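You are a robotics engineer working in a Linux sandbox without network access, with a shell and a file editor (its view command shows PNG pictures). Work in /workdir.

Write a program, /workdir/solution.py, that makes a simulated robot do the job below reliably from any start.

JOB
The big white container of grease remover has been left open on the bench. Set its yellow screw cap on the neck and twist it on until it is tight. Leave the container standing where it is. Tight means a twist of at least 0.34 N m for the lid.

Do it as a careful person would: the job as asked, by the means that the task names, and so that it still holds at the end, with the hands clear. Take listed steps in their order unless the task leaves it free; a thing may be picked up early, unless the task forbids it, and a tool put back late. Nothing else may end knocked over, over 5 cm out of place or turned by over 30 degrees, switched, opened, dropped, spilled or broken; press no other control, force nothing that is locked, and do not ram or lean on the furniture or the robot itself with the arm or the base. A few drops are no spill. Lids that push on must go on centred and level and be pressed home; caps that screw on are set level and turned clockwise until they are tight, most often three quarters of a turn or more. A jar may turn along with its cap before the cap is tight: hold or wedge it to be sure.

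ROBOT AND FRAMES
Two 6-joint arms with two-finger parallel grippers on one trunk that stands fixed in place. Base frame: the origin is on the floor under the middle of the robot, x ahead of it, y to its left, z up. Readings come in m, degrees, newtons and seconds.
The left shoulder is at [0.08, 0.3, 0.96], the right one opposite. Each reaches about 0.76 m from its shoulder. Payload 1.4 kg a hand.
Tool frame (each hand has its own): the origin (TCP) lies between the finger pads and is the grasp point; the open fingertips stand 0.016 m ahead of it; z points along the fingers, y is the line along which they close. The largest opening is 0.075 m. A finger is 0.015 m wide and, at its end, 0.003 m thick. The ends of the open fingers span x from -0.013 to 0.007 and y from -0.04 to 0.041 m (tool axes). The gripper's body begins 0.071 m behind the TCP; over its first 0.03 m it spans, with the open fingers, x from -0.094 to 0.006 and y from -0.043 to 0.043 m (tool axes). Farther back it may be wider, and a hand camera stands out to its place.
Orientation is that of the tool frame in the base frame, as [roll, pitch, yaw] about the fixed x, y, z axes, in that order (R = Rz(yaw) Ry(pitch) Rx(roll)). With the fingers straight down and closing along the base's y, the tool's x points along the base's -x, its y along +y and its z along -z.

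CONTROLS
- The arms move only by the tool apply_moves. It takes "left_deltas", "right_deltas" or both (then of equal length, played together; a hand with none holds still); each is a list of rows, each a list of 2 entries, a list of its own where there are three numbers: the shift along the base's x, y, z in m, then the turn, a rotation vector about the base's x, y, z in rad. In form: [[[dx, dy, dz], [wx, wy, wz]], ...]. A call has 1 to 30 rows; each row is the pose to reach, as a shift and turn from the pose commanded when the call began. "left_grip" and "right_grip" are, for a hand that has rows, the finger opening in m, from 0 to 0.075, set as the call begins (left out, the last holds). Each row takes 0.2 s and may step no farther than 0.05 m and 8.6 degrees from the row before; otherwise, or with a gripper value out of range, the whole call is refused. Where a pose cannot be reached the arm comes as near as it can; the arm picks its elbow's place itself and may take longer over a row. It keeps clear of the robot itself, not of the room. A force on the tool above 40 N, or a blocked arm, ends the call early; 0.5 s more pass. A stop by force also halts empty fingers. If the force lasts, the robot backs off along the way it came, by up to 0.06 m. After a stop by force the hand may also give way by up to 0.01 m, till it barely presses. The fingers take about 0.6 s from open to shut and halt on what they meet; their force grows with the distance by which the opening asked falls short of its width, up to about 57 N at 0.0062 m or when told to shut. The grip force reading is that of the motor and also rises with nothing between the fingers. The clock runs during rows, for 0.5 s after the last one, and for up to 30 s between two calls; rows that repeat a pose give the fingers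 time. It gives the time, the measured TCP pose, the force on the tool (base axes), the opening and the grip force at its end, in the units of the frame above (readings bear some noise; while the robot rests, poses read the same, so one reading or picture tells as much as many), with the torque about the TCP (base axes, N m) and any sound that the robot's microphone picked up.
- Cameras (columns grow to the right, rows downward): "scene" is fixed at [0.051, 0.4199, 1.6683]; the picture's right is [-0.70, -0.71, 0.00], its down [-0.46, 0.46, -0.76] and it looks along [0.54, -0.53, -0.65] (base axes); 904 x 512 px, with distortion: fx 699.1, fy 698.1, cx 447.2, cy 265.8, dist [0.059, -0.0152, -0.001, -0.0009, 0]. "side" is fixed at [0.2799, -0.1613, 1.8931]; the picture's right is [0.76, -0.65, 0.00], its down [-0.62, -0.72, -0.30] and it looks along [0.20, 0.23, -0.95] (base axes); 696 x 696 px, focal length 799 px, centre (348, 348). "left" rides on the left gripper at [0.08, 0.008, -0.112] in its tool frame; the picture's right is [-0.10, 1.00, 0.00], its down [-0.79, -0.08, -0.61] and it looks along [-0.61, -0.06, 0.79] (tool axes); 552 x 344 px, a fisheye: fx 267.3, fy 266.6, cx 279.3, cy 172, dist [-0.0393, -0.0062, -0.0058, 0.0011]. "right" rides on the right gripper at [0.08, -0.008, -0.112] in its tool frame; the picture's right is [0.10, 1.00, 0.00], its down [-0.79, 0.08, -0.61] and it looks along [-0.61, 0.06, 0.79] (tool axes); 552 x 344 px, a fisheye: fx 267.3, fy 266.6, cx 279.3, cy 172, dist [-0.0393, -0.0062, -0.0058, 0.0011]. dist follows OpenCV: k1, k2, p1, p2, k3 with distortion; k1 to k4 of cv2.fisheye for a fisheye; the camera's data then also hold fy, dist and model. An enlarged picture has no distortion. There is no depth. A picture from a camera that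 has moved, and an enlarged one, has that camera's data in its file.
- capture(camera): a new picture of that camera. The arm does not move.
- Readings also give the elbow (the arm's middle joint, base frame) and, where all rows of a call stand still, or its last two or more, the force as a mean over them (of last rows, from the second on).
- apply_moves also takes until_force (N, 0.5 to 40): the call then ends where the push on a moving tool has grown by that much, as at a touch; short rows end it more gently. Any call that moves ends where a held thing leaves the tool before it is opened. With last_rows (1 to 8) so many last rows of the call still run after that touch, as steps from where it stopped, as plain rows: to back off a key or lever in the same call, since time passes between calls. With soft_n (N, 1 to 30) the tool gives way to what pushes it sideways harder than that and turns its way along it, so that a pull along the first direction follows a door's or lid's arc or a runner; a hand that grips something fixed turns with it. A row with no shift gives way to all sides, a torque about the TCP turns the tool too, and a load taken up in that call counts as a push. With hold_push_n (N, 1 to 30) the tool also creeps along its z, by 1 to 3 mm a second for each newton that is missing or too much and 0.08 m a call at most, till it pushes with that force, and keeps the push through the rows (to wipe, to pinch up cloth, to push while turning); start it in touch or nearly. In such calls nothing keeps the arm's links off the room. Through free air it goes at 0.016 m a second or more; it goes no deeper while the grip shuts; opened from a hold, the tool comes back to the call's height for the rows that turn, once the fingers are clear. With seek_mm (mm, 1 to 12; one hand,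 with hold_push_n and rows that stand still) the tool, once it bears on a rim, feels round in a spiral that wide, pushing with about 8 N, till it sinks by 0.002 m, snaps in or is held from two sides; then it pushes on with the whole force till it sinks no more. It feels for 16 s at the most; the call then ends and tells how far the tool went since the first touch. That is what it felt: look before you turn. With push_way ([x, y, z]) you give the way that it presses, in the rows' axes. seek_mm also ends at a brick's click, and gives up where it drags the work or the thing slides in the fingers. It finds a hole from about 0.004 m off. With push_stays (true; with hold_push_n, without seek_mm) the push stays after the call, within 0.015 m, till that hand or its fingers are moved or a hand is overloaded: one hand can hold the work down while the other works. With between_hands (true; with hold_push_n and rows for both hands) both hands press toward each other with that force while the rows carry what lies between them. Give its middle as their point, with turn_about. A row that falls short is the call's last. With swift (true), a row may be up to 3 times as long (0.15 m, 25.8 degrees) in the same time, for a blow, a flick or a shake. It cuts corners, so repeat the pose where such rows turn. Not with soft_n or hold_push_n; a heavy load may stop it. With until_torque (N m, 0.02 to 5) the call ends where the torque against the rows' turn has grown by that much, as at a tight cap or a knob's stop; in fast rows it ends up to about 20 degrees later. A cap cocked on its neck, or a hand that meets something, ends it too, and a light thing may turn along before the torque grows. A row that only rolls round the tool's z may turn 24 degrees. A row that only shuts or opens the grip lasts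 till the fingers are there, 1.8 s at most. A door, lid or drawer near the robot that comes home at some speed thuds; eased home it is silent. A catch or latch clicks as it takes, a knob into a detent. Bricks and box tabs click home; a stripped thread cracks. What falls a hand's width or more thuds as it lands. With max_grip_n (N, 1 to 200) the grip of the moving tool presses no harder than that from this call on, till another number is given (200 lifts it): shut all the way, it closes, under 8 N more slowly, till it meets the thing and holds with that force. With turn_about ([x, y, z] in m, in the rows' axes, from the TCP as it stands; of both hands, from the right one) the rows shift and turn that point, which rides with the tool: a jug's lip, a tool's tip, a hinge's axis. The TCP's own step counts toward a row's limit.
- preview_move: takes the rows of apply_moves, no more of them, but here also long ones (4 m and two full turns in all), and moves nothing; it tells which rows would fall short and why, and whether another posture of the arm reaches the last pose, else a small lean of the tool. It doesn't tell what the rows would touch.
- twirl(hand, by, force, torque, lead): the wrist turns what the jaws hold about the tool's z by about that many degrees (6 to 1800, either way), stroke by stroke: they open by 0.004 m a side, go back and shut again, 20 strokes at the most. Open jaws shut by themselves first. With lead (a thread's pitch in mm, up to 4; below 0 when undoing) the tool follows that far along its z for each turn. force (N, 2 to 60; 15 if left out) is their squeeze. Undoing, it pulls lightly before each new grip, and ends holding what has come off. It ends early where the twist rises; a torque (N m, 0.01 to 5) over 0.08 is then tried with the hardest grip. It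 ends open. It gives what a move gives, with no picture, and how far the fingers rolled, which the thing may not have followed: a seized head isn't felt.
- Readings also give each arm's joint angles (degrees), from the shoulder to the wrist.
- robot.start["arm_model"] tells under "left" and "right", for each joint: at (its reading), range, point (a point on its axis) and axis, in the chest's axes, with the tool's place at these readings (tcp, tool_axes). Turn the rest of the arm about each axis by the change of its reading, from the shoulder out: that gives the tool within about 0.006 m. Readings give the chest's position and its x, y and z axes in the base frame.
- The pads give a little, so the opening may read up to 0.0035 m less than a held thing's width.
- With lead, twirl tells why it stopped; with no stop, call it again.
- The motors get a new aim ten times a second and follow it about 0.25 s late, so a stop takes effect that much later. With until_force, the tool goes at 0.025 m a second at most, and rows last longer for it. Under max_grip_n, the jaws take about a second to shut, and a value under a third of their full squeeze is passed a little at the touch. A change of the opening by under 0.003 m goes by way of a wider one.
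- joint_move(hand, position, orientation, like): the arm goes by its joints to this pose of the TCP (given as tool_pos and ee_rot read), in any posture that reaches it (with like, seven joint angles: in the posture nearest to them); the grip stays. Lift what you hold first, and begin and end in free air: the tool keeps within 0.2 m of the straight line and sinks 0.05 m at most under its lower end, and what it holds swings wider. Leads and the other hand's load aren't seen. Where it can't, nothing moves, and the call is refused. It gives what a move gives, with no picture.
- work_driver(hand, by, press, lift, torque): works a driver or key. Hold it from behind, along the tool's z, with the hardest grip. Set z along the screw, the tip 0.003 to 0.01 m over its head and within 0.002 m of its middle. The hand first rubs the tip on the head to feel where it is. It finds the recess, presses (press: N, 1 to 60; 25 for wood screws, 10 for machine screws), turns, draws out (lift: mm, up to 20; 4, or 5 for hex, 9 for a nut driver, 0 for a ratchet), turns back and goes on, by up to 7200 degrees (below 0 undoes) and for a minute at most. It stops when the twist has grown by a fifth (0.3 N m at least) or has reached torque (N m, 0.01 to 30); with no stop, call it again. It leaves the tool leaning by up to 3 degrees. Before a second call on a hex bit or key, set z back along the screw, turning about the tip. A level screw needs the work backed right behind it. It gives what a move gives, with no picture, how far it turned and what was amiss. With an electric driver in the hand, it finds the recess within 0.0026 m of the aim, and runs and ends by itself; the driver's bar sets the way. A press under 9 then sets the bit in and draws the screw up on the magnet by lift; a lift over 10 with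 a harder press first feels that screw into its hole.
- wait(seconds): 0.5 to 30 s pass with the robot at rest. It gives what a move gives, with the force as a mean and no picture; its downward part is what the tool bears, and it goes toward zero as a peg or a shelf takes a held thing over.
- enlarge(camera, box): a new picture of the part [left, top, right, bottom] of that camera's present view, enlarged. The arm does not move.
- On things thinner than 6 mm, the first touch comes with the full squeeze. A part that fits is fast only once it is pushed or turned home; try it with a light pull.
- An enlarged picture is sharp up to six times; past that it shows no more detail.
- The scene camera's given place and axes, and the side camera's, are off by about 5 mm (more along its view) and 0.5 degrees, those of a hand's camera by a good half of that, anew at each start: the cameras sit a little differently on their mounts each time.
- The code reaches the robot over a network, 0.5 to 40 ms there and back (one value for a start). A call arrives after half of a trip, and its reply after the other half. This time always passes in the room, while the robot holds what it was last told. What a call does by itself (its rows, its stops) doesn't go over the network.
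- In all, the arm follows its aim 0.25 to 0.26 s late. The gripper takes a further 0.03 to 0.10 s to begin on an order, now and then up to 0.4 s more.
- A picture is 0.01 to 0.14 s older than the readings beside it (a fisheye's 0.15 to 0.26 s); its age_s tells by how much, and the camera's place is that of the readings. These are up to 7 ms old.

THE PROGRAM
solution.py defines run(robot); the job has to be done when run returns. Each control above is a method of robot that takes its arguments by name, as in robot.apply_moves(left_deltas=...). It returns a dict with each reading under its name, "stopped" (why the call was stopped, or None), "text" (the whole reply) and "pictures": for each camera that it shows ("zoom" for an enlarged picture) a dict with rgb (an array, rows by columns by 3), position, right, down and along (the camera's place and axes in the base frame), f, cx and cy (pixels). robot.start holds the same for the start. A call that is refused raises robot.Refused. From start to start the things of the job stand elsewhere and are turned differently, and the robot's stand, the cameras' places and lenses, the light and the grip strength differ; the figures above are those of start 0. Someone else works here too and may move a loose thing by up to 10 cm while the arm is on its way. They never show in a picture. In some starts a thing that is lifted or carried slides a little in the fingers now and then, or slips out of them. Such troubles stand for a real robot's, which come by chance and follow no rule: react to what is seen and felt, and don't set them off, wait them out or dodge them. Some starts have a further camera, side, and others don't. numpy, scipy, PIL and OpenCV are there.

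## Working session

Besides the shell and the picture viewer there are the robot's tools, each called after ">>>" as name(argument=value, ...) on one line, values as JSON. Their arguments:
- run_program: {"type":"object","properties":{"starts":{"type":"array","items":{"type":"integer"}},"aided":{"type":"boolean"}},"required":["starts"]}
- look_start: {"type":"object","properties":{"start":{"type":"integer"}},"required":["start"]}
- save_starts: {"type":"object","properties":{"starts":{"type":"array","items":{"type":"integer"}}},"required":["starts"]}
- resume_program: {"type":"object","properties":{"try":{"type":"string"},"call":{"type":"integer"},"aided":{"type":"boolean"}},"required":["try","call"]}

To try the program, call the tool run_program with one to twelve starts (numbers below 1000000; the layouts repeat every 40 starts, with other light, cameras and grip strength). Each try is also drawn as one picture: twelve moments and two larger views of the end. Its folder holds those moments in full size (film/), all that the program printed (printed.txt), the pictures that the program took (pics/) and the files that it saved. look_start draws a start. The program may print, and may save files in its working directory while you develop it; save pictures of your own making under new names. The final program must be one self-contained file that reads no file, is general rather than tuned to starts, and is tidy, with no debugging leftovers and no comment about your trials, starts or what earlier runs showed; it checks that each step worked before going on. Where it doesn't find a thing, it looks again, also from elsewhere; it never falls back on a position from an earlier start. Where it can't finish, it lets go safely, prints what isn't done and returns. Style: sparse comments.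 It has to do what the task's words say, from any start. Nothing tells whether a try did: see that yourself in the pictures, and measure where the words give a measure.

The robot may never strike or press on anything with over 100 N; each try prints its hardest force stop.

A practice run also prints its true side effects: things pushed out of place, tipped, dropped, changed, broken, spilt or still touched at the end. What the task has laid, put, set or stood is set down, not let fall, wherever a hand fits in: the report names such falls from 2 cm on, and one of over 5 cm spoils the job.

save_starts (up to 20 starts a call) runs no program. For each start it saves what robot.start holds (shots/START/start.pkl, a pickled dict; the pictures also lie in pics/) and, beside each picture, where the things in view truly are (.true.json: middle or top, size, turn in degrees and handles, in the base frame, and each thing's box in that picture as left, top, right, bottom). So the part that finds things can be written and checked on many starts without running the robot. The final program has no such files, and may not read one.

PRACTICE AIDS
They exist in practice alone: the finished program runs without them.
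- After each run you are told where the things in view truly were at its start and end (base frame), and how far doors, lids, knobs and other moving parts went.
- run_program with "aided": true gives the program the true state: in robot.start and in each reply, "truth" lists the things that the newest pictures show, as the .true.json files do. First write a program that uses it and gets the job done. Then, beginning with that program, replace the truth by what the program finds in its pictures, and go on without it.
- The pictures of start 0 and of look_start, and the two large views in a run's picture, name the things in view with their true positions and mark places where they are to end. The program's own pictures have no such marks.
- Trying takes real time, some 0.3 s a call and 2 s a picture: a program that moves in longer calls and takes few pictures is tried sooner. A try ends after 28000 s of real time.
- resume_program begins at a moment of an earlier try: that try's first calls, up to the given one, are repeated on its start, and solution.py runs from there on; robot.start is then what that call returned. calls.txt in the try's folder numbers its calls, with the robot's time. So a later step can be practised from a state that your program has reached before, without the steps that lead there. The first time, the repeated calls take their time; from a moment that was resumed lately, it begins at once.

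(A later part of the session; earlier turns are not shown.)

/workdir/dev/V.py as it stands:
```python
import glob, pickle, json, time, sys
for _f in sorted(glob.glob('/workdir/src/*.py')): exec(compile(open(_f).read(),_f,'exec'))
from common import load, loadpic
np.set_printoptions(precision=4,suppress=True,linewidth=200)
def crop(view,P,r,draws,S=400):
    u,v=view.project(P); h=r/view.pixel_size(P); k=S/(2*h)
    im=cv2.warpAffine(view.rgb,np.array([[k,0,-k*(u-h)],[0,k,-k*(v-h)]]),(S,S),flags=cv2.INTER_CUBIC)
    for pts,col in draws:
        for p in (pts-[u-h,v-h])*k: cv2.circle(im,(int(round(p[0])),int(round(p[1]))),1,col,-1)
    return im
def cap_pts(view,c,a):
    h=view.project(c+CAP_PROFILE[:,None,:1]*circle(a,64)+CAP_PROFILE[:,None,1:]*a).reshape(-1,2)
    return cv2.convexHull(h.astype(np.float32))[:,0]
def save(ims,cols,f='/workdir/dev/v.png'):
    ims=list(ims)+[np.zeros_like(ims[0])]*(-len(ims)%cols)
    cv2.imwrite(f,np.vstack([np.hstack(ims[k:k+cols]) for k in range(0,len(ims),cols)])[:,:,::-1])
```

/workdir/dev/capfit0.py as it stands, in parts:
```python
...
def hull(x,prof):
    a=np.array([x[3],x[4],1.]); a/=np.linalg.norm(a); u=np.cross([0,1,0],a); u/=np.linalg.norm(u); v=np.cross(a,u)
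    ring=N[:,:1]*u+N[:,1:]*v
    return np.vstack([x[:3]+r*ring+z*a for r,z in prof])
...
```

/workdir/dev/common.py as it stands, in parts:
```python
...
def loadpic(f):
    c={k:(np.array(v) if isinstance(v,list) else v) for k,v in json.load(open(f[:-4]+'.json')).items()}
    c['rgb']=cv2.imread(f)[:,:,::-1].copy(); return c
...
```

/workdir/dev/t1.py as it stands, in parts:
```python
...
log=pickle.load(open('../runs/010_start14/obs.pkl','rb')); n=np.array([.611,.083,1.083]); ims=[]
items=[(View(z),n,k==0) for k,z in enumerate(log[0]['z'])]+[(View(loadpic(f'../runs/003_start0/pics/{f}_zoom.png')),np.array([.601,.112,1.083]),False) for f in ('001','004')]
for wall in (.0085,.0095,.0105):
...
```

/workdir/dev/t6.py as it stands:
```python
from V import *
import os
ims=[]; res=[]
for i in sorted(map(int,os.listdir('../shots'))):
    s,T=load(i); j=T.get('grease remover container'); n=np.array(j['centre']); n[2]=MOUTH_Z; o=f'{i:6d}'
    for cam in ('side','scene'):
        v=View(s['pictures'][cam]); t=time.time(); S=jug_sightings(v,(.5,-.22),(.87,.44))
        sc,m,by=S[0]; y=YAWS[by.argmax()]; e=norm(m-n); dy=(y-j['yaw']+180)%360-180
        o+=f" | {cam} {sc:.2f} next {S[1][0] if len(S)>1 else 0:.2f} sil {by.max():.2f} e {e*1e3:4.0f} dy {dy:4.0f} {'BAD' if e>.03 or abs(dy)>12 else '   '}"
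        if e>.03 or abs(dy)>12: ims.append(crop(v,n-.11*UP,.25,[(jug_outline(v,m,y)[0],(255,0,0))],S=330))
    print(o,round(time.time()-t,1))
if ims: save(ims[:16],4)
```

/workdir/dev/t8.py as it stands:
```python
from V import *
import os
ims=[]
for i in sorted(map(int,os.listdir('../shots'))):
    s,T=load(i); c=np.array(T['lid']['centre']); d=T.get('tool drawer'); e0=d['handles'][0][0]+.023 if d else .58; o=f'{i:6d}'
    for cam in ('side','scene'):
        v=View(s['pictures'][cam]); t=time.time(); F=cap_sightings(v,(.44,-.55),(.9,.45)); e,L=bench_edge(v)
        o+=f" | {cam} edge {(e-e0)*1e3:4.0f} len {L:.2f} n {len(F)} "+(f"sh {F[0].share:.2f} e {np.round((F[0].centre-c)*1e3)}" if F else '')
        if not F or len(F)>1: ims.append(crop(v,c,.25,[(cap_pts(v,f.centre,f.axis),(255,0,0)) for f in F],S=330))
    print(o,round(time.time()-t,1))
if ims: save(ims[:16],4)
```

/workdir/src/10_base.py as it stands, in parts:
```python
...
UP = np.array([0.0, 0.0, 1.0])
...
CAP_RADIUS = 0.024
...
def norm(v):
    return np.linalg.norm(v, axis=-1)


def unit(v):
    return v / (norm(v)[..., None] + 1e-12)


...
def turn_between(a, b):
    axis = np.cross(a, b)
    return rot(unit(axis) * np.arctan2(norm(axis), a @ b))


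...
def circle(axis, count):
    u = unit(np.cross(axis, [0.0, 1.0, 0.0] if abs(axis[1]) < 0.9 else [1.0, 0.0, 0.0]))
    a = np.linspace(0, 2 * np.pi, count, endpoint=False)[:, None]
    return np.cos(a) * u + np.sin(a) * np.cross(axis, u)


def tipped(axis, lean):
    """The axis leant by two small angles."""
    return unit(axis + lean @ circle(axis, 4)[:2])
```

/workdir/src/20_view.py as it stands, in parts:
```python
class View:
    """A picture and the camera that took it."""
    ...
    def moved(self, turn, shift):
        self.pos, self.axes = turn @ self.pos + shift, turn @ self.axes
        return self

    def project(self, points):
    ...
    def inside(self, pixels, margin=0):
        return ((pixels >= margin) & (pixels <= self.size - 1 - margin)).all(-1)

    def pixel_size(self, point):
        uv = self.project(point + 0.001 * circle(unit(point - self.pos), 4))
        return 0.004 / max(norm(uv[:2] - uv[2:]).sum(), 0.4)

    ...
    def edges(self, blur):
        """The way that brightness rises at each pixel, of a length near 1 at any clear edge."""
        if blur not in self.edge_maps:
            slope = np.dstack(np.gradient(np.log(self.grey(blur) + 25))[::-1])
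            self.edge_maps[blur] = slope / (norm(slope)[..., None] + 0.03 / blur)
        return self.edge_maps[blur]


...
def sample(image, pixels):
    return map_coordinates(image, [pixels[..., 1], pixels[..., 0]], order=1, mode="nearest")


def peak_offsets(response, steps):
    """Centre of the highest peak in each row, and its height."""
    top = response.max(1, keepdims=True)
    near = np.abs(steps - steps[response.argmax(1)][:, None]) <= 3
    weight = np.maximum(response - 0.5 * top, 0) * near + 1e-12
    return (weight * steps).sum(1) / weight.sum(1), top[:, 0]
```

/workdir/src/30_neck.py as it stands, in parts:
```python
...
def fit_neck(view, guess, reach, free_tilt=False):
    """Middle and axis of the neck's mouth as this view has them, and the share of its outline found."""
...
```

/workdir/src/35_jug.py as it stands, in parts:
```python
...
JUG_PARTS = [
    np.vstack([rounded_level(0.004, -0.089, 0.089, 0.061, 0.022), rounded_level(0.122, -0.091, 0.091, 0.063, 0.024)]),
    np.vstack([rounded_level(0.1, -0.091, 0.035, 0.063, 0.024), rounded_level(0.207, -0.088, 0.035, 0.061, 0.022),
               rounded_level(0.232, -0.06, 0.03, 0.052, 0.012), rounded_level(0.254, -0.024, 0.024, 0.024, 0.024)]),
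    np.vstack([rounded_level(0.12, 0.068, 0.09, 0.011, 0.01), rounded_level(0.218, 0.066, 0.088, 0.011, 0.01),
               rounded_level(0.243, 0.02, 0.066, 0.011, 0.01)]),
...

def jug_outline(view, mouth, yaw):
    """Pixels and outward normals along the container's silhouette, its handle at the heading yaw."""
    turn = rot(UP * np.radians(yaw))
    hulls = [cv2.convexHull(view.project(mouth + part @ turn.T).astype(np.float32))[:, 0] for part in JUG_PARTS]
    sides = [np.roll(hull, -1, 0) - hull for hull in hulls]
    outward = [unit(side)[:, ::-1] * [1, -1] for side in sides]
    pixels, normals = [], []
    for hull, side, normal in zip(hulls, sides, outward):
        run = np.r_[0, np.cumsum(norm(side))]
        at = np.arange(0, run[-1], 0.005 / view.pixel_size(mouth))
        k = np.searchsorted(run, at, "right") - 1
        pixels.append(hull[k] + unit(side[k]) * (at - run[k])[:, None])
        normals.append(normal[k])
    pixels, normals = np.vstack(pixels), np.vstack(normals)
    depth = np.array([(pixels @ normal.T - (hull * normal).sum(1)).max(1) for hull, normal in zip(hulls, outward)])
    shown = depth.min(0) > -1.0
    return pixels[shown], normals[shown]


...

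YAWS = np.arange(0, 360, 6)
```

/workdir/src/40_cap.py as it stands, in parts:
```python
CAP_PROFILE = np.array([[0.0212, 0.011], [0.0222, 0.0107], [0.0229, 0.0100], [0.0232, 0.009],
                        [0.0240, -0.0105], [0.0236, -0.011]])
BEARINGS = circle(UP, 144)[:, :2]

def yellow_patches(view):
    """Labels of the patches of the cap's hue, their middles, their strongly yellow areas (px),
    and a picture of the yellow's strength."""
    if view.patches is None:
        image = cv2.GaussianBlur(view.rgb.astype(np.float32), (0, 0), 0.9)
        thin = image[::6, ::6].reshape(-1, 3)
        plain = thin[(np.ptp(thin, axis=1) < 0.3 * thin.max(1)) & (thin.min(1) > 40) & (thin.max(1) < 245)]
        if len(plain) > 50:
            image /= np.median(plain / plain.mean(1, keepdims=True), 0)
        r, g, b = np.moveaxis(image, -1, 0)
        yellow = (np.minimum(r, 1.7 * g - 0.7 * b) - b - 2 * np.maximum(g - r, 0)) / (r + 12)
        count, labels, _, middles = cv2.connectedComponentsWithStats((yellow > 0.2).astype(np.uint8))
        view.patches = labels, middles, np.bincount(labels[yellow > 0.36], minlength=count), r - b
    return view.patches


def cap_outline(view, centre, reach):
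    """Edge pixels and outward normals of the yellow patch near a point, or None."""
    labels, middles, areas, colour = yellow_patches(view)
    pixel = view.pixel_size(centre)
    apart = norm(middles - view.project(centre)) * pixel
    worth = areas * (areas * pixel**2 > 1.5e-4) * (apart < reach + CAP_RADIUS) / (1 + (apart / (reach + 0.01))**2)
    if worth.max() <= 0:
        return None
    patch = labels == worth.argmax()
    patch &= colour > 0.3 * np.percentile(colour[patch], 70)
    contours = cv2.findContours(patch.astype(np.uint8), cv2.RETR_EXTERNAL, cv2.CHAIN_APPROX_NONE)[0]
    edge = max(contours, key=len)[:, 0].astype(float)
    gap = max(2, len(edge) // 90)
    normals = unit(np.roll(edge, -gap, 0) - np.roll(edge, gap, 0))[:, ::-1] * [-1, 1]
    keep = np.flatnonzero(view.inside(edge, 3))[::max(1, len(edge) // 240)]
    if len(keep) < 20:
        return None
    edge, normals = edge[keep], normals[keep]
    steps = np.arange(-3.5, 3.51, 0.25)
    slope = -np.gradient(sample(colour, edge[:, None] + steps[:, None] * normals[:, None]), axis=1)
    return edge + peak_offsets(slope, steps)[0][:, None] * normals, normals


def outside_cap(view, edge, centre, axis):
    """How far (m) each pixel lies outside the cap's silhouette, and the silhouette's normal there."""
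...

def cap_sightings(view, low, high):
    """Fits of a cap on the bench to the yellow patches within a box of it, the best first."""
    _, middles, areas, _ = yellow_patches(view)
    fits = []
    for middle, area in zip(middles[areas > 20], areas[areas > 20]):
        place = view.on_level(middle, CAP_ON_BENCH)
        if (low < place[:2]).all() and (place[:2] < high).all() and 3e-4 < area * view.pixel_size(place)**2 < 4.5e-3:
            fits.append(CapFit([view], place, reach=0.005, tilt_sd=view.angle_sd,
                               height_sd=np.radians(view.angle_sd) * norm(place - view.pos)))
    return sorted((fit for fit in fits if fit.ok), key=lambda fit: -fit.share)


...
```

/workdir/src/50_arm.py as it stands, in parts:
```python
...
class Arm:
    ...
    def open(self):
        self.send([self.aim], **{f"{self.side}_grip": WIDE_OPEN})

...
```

View /workdir/dev/v.png

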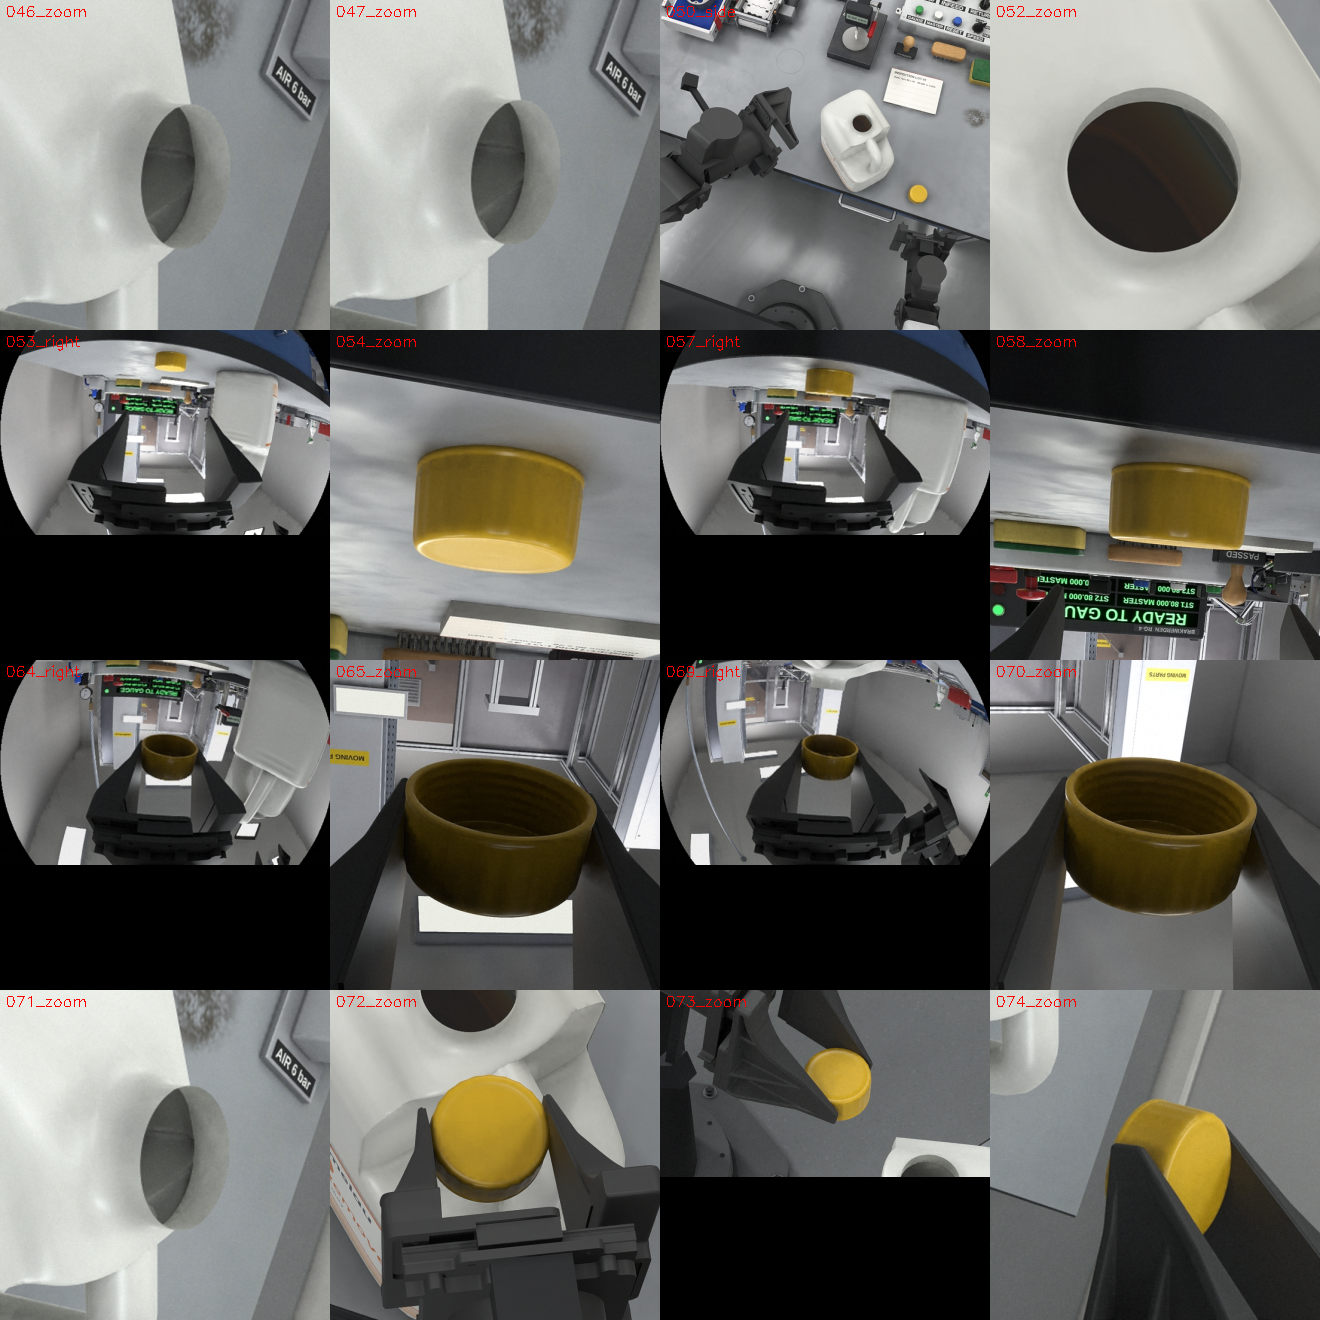

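```bash
cd /workdir/dev; cat > t10.py <<'EOF'
from V import *
fs=['018_start9/pics/058_zoom','018_start9/pics/065_zoom','018_start9/pics/072_zoom','018_start9/pics/073_zoom','018_start9/pics/074_zoom']
ims=[]
for f in fs:
    v=View(loadpic('/workdir/runs/'+f+'.png'))
    image = cv2.GaussianBlur(v.rgb.astype(np.float32), (0, 0), 0.9)
    thin = image[::6, ::6].reshape(-1, 3)
    plain = thin[(np.ptp(thin, axis=1) < 0.3 * thin.max(1)) & (thin.min(1) > 40) & (thin.max(1) < 245)]
    image /= np.median(plain / plain.mean(1, keepdims=True), 0)
    r, g, b = np.moveaxis(image, -1, 0)
    yellow = (np.minimum(r, 1.7 * g - 0.7 * b) - b - 2 * np.maximum(g - r, 0)) / (r + 12)
    print(f,v.size)
    H,W=r.shape; k=330/max(H,W); R=lambda a:cv2.warpAffine(a,np.array([[k,0,0],[0,k,0]]),(330,330),flags=cv2.INTER_AREA)
    ims+=[R(np.clip(255*(v.rgb/255.)**.6,0,255).astype(np.uint8)),R(cv2.applyColorMap((np.floor(np.clip(yellow,0,.999)*10)*28).astype(np.uint8),cv2.COLORMAP_TURBO)[:,:,::-1].copy()),
      R(cv2.applyColorMap(np.clip(np.floor(np.log2(np.maximum(r-b,4)/4))*45,0,255).astype(np.uint8),cv2.COLORMAP_TURBO)[:,:,::-1].copy())]
ims=[ims[3*i+j] for j in range(3) for i in range(5)]
save(ims,5)
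EOF
python t10.py
```

```text
018_start9/pics/058_zoom [552 552]
018_start9/pics/065_zoom [552 552]
018_start9/pics/072_zoom [696 696]
018_start9/pics/073_zoom [904 513]
018_start9/pics/074_zoom [552 552]
```

View /workdir/dev/v.png

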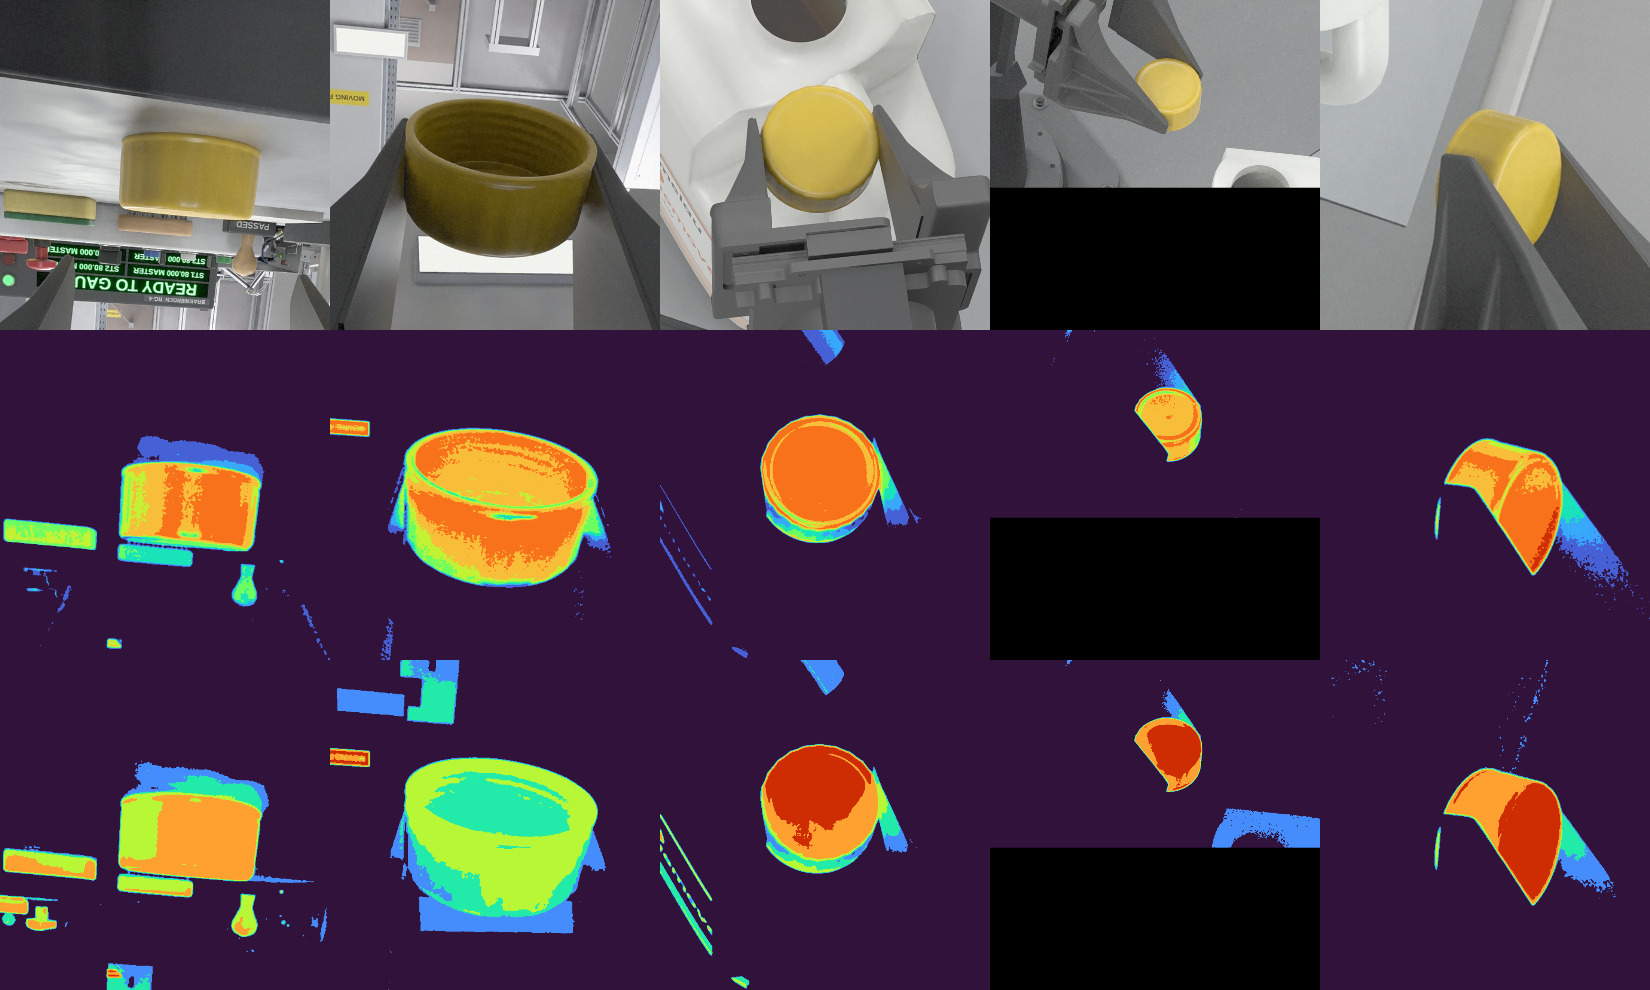

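```bash
cd /workdir; cp src/40_cap.py dev/40_cap_old.py; python - <<'EOF'
f='src/40_cap.py'; s=open(f).read()
i=s.index('def yellow_patches'); j=s.index('def cap_sightings')
s=s[:i]+'''def yellow_patches(view):
    """Labels of the patches of the cap's hue, their middles, their strongly yellow areas (px),
    how yellow each pixel is, and the picture without its colour cast."""
    if view.patches is None:
        image = cv2.GaussianBlur(view.rgb.astype(np.float32), (0, 0), 0.9)
        thin = image[::6, ::6].reshape(-1, 3)
        plain = thin[(np.ptp(thin, axis=1) < 0.3 * thin.max(1)) & (thin.min(1) > 40) & (thin.max(1) < 245)]
        if len(plain) > 50:
            image /= np.median(plain / plain.mean(1, keepdims=True), 0)
        r, g, b = np.moveaxis(image, -1, 0)
        yellow = (np.minimum(r, 1.7 * g - 0.7 * b) - b - 2 * np.maximum(g - r, 0)) / (r + 12)
        count, labels, _, middles = cv2.connectedComponentsWithStats((yellow > 0.2).astype(np.uint8))
        view.patches = labels, middles, np.bincount(labels[yellow > 0.36], minlength=count), yellow, image
    return view.patches


def patch_outline(view, centre, reach):
    """Edge pixels and outward normals of the yellow patch near a point, or None."""
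    labels, middles, areas, yellow, image = yellow_patches(view)
    pixel = view.pixel_size(centre)
    apart = norm(middles - view.project(centre)) * pixel
    worth = areas * (areas * pixel**2 > 1.5e-4) * (apart < reach + CAP_RADIUS) / (1 + (apart / (reach + 0.01))**2)
    if worth.max() <= 0:
        return None
    patch, colour = labels == worth.argmax(), image[..., 0] - image[..., 2]
    patch &= (colour > 0.3 * np.percentile(colour[patch], 70)) | (yellow > 0.5)
    contours = cv2.findContours(patch.astype(np.uint8), cv2.RETR_EXTERNAL, cv2.CHAIN_APPROX_NONE)[0]
    edge = max(contours, key=len)[:, 0].astype(float)
    gap = max(2, len(edge) // 90)
    normals = unit(np.roll(edge, -gap, 0) - np.roll(edge, gap, 0))[:, ::-1] * [-1, 1]
    keep = np.flatnonzero(view.inside(edge, 3))[::max(1, len(edge) // 160)]
    return (edge[keep], normals[keep]) if len(keep) >= 20 else None


def cap_pixels(view, centre, axis):
    return view.project(centre + CAP_PROFILE[:, None, :1] * circle(axis, 64) + CAP_PROFILE[:, None, 1:] * axis).reshape(-1, 2)


def outside_cap(view, edge, centre, axis):
    """How far (m) each pixel lies outside the cap's silhouette, and the silhouette's normal there."""
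    beyond = edge @ BEARINGS.T - (cap_pixels(view, centre, axis) @ BEARINGS.T).max(0)
    return beyond.max(1) * view.pixel_size(centre), BEARINGS[beyond.argmax(1)]


def edges_near_cap(view, centre, axis, window):
    """The clearest edge from yellow to not yellow by each point of the cap's silhouette, and its weight."""
    yellow, image = yellow_patches(view)[3:]
    pixel = view.pixel_size(centre)
    uv, normals = along_hull(convex_hull(cap_pixels(view, centre, axis)), 0.001 / pixel)
    steps = np.linspace(-1, 1, 31) * max(window / pixel, 2.0)
    across, out = uv[:, None] + steps[:, None] * normals[:, None], normals[:, None]

    def change(way):
        return norm(np.dstack([sample(image[..., k], across + way) - sample(image[..., k], across - way) for k in range(3)]))

    side = max(2.0, 0.0006 / pixel) * out
    fading = np.clip((sample(yellow, across - side) - sample(yellow, across + side)) / 0.25, 0, 1)
    response = np.maximum(change(out) - 2 * change(out[..., ::-1] * [1, -1]), 0) * fading**2
    offset, strength = peak_offsets(response, steps)
    weight = np.clip(strength / 5 - 0.4, 0, 1) * (np.abs(offset) < 0.9 * steps[-1]) * view.inside(uv, 3)
    return uv + offset[:, None] * normals, weight


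class CapFit:
    """The cap's pose that explains its outline in one or more views: placed first by its yellow
    patches, of which fingers may hide a part, then drawn onto the pictures' edges."""

    def __init__(self, views, centre, axis=UP, reach=0.02, tilt_sd=5.0, height_sd=0.03):
        self.start, self.x = (centre, axis), np.zeros(5)
        self.centre, self.axis, self.share, self.error, self.ok = centre, axis, 0.0, np.full(5, np.inf), False
        shots = [(view, patch_outline(view, centre, reach)) for view in views]
        shots = [(view, *outline) for view, outline in shots if outline]
        if not shots:
            return
        for tolerance, lean in ((0.012, 0.1), (0.005, 0.1), (0.0025, 0.2), (0.0012, 0.4)):
            points = []
            for view, edge, seen in shots:
                gap, normal = outside_cap(view, edge, self.centre, self.axis)
                facing = (normal * seen).sum(1) > (0.9 if tolerance < 0.01 else 0.5)
                trust = np.where(gap > 0, 1 / (1 + gap / tolerance), facing / (1 + (gap / tolerance)**2)**2)
                points.append((view, edge, np.sqrt(trust) * 0.3 / tolerance))
            self.improve(points, lean * tilt_sd, height_sd)
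        for window in (0.002, 0.0015, 0.001, 0.0008, 0.0008):
            points, shares = [], []
            for view, _, _ in shots:
                edge, weight = edges_near_cap(view, self.centre, self.axis, window)
                scale = max(0.4 * window, 0.6 * view.pixel_size(centre))
                miss = outside_cap(view, edge, self.centre, self.axis)[0] / scale
                points.append((view, edge, np.sqrt(weight / (1 + miss**2)) * 0.3 / scale))
                shares.append(np.mean(weight * (np.abs(miss) < 1.5)))
            self.improve(points, tilt_sd, height_sd)
        spills = [np.mean(outside_cap(view, edge, self.centre, self.axis)[0] > 0.002 + view.pixel_size(centre)) for view, edge, _ in shots]
        self.shares, self.spills = shares, spills  # DEV
        self.share = max(shares)
        self.ok = self.share > 0.35 and np.mean(spills) < 0.2

    def improve(self, points, tilt_sd, height_sd):
        centre, axis = self.start
        spread = np.array([0.03, 0.03, height_sd, np.radians(tilt_sd), np.radians(tilt_sd)])

        def misfit(x):
            gaps = [outside_cap(view, edge, centre + x[:3], tipped(axis, x[3:]))[0] * weight for view, edge, weight in points]
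            return np.concatenate(gaps + [x / spread])

        result = least_squares(misfit, self.x, x_scale=[0.001] * 3 + [0.03] * 2, max_nfev=5)
        self.x, self.error = result.x, np.sqrt(np.diag(np.linalg.inv(result.jac.T @ result.jac)))
        self.centre, self.axis = centre + self.x[:3], tipped(axis, self.x[3:])


'''+s[j:]
s=s.replace("_, middles, areas, _ = yellow_patches(view)","middles, areas = yellow_patches(view)[1:3]")
open(f,'w').write(s)
f='src/20_view.py'; s=open(f).read()
s=s.rstrip('\n')+'''


def convex_hull(pixels):
    return cv2.convexHull(pixels.astype(np.float32))[:, 0].astype(float)


def along_hull(hull, spacing):
    """Evenly spaced pixels round a convex hull, and its outward normals there."""
    sides = np.roll(hull, -1, 0) - hull
    run = np.r_[0, np.cumsum(norm(sides))]
    at = np.arange(0, run[-1], spacing)
    k = np.searchsorted(run, at, "right") - 1
    return hull[k] + unit(sides[k]) * (at - run[k])[:, None], unit(sides[k])[:, ::-1] * [1, -1]
'''
s=s.replace("near = np.abs(steps - steps[response.argmax(1)][:, None]) <= 3","near = np.abs(steps - steps[response.argmax(1)][:, None]) <= 3")
open(f,'w').write(s)
f='src/35_jug.py'; s=open(f).read()
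i=s.index('    hulls = [cv2.convexHull'); j=s.index('    shown = depth.min(0)')
s=s[:i]+'''    outlines = [along_hull(convex_hull(view.project(mouth + part @ turn.T)), 0.005 / view.pixel_size(mouth)) for part in JUG_PARTS]
    pixels, normals = map(np.vstack, zip(*outlines))
    depth = np.array([(pixels @ normal.T - (edge * normal).sum(1)).max(1) for edge, normal in outlines])
'''+s[j:]
s=s.replace('\n\nYAWS = np.arange(0, 360, 6)\n','').replace(']\n\n\ndef jug_outline',']\nYAWS = np.arange(0, 360, 6)\n\n\ndef jug_outline')
open(f,'w').write(s)
EOF
cd dev; cat > t11.py <<'EOF'
from V import *
P='/workdir/runs/018_start9/pics/'
def vw(n,h=False): return View(loadpic(P+n+'_zoom.png'),h)
mouth=np.array([0.6344,-0.0496,1.071])
side=vw('072').moved(np.eye(3),mouth-[0.6339,-0.0496,1.0721]); scene=vw('073').moved(np.eye(3),mouth-[0.6287,-0.0455,1.0639])
c,a,sh=fit_neck(vw('071',1),np.array([0.6425,-0.0927,1.036]),.012,True); c,a,sh=fit_neck(vw('071',1),c,.012,True); print(c,a,sh); T=turn_between(a,UP)
obs=vw('074',1).moved(T,mouth-T@c)
ims=[]
def show(views,f):
    print(f.ok,np.round(f.shares,2),np.round(f.spills,2),(f.centre-mouth)*1e3,np.degrees(f.axis[:2]),f.error*[1e3,1e3,1e3,57,57])
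    for v in views:
        e,w=edges_near_cap(v,f.centre,f.axis,.0008)
        ims.append(crop(v,f.centre,.036,[(cap_pts(v,f.centre,f.axis),(255,0,0)),(e[w>.5],(0,255,255))]))
rng=np.random.default_rng(0)
for k in range(8):
    t=time.time(); f=CapFit([side,scene,obs],mouth+[-.077,-.028,.052]+rng.normal(size=3)*.008,tipped(UP,rng.normal(size=2)*.07),.03); 
    show([side,scene,obs] if k==0 else [],f)
print(time.time()-t)
for n,g in (('054',[0.5891,-0.2382,0.8091]),('058',[0.5879,-0.2403,0.8117]),('065',[0.5856,-0.2385,0.9201]),('070',[0.5518,-0.0828,1.1209])):
    v=vw(n,1); show([v],CapFit([v],np.array(g)))
P='/workdir/runs/018_start14/pics/'
import os; print([f for f in sorted(os.listdir(P)) if f.endswith('png')][-16:])
save(ims,4)
EOF
python t11.py; python t8.py | tail -8
```

```text
[ 0.6299 -0.0563  1.0715] [0.0111 0.0234 0.9997] 0.9235668789808917
True [0.81 0.69 0.57] [0.01 0.   0.  ] [-77.4509 -27.8137  52.5262] [0.7381 0.2184] [0.1105 0.1229 0.1473 0.9124 0.6218]
True [0.81 0.69 0.59] [0.01 0.   0.  ] [-77.4546 -27.8063  52.5154] [0.7347 0.3047] [0.1056 0.1232 0.1459 0.9159 0.6203]
True [0.81 0.69 0.59] [0.01 0.   0.  ] [-77.4566 -27.805   52.5093] [0.7198 0.3377] [0.1106 0.1234 0.1463 0.9117 0.6194]
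True [0.83 0.68 0.55] [0.01 0.   0.  ] [-77.4235 -27.8597  52.6056] [ 0.8223 -0.3411] [0.1035 0.1201 0.1543 0.928  0.6552]
True [0.83 0.68 0.55] [0.01 0.   0.  ] [-77.4298 -27.8453  52.5764] [ 0.7905 -0.1411] [0.1089 0.1203 0.1524 0.9212 0.6456]
True [0.82 0.69 0.55] [0.01 0.   0.  ] [-77.4364 -27.8384  52.5553] [ 0.7794 -0.0523] [0.1092 0.1211 0.1503 0.9102 0.636 ]
True [0.82 0.69 0.57] [0.01 0.   0.  ] [-77.4431 -27.8268  52.5399] [0.7551 0.0867] [0.1098 0.1217 0.1489 0.914  0.6286]
True [0.83 0.68 0.51] [0.01 0.   0.  ] [-77.409  -27.8846  52.6643] [ 0.8584 -0.599 ] [0.1027 0.1195 0.161  0.9431 0.692 ]
0.32572007179260254
True [0.98] [0.] [ -50.6962 -187.0722 -267.7255] [ 1.5199 -2.149 ] [1.5107 0.2847 0.4388 0.5762 0.5832]
True [0.95] [0.01] [ -49.3206 -188.4817 -265.837 ] [ 1.4034 -2.1219] [1.0888 0.2419 0.1895 0.5107 0.5041]
True [0.88] [0.06] [ -47.1422 -186.423  -154.4909] [ 0.9067 -1.7044] [0.7242 0.2329 0.4385 0.8222 0.7998]
True [0.85] [0.06] [-76.2944 -28.2439  47.7416] [ 1.8011 -1.3258] [0.6796 0.4148 0.4513 0.8523 0.8169]
['023_zoom.png', '024_left.png', '025_zoom.png', '028_left.png', '029_zoom.png', '036_left.png', '037_zoom.png', '041_left.png', '042_zoom.png', '043_zoom.png', '044_zoom.png', '045_zoom.png', '046_zoom.png', '049_zoom.png', '050_zoom.png', '051_zoom.png']
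  9123 | side edge    0 len 0.45 n 1 sh 0.95 e [ 3.  3. -7.] | scene edge  -14 len 0.66 n 1 sh 1.00 e [-11. -13.   5.] 0.5
 11164 | side edge   -2 len 0.68 n 1 sh 0.86 e [ -2.  -2. -15.] | scene edge  -10 len 0.67 n 1 sh 0.98 e [-9. -3.  1.] 0.5
 13205 | side edge    0 len 0.74 n 1 sh 0.85 e [-0. -0. -9.] | scene edge    2 len 0.47 n 1 sh 1.00 e [ 5.  5. -3.] 0.5
 15246 | side edge    2 len 0.58 n 1 sh 0.97 e [ 5. -1. -3.] | scene edge   -8 len 0.53 n 1 sh 0.90 e [-7.  0. -0.] 0.6
317287 | side edge   -2 len 0.69 n 1 sh 0.97 e [ -3. -10.  -7.] | scene edge    6 len 0.49 n 1 sh 0.94 e [ 6. 15.  2.] 0.5
419328 | side edge    0 len 0.57 n 1 sh 1.00 e [ 3.  3. -9.] | scene edge    4 len 0.47 n 1 sh 1.00 e [ 6.  5. -3.] 0.5
521369 | side edge    2 len 0.54 n 1 sh 0.96 e [ 5.  2. -9.] | scene edge    0 len 0.56 n 1 sh 0.77 e [-0. -7. -0.] 0.5
923410 | side edge    4 len 0.68 n 1 sh 0.98 e [  7.  -2. -10.] | scene edge   12 len 0.59 n 1 sh 0.94 e [12. -4.  1.] 0.5
```

View /workdir/dev/v.png

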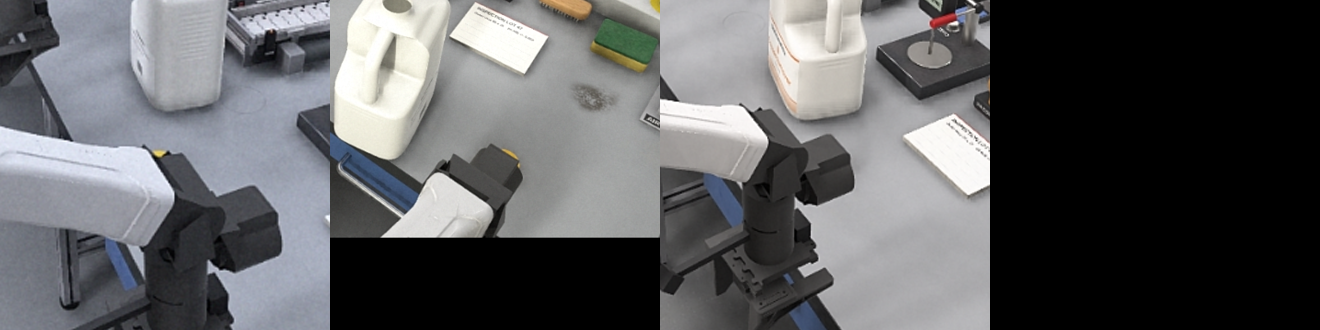

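```bash
cd /workdir/dev; python t8.py | awk '{print}' | grep -v "n 1 .*n 1" | head; python t6.py 2>&1 | tail -5; python t11.py > /dev/null
```

```text
     3 | side edge   -4 len 0.52 n 1 sh 0.92 e [-2.  3. -7.] | scene edge   -8 len 0.34 n 0  0.6
    12 | side edge    0 len 0.54 n 1 sh 0.95 e [  1. -13.  -9.] | scene edge    6 len 0.51 n 0  0.4
    18 | side edge   -2 len 0.75 n 1 sh 0.99 e [-4.  0. -6.] | scene edge    4 len 0.37 n 0  0.5
 15246 | side 0.60 next 0.21 sil 0.52 e    3 dy   -2     | scene 0.51 next 0.33 sil 0.44 e    8 dy   -2     0.8
317287 | side 0.68 next 0.18 sil 0.62 e    6 dy    2     | scene 0.54 next 0.23 sil 0.47 e   13 dy    2     0.8
419328 | side 0.62 next 0.21 sil 0.58 e    2 dy   -4     | scene 0.42 next 0.28 sil 0.32 e    7 dy   -4     0.8
521369 | side 0.63 next 0.23 sil 0.55 e    3 dy    0     | scene 0.59 next 0.12 sil 0.60 e    5 dy    0     0.7
923410 | side 0.55 next 0.24 sil 0.50 e    4 dy    2     | scene 0.42 next 0.31 sil 0.35 e   16 dy    2     0.8
```

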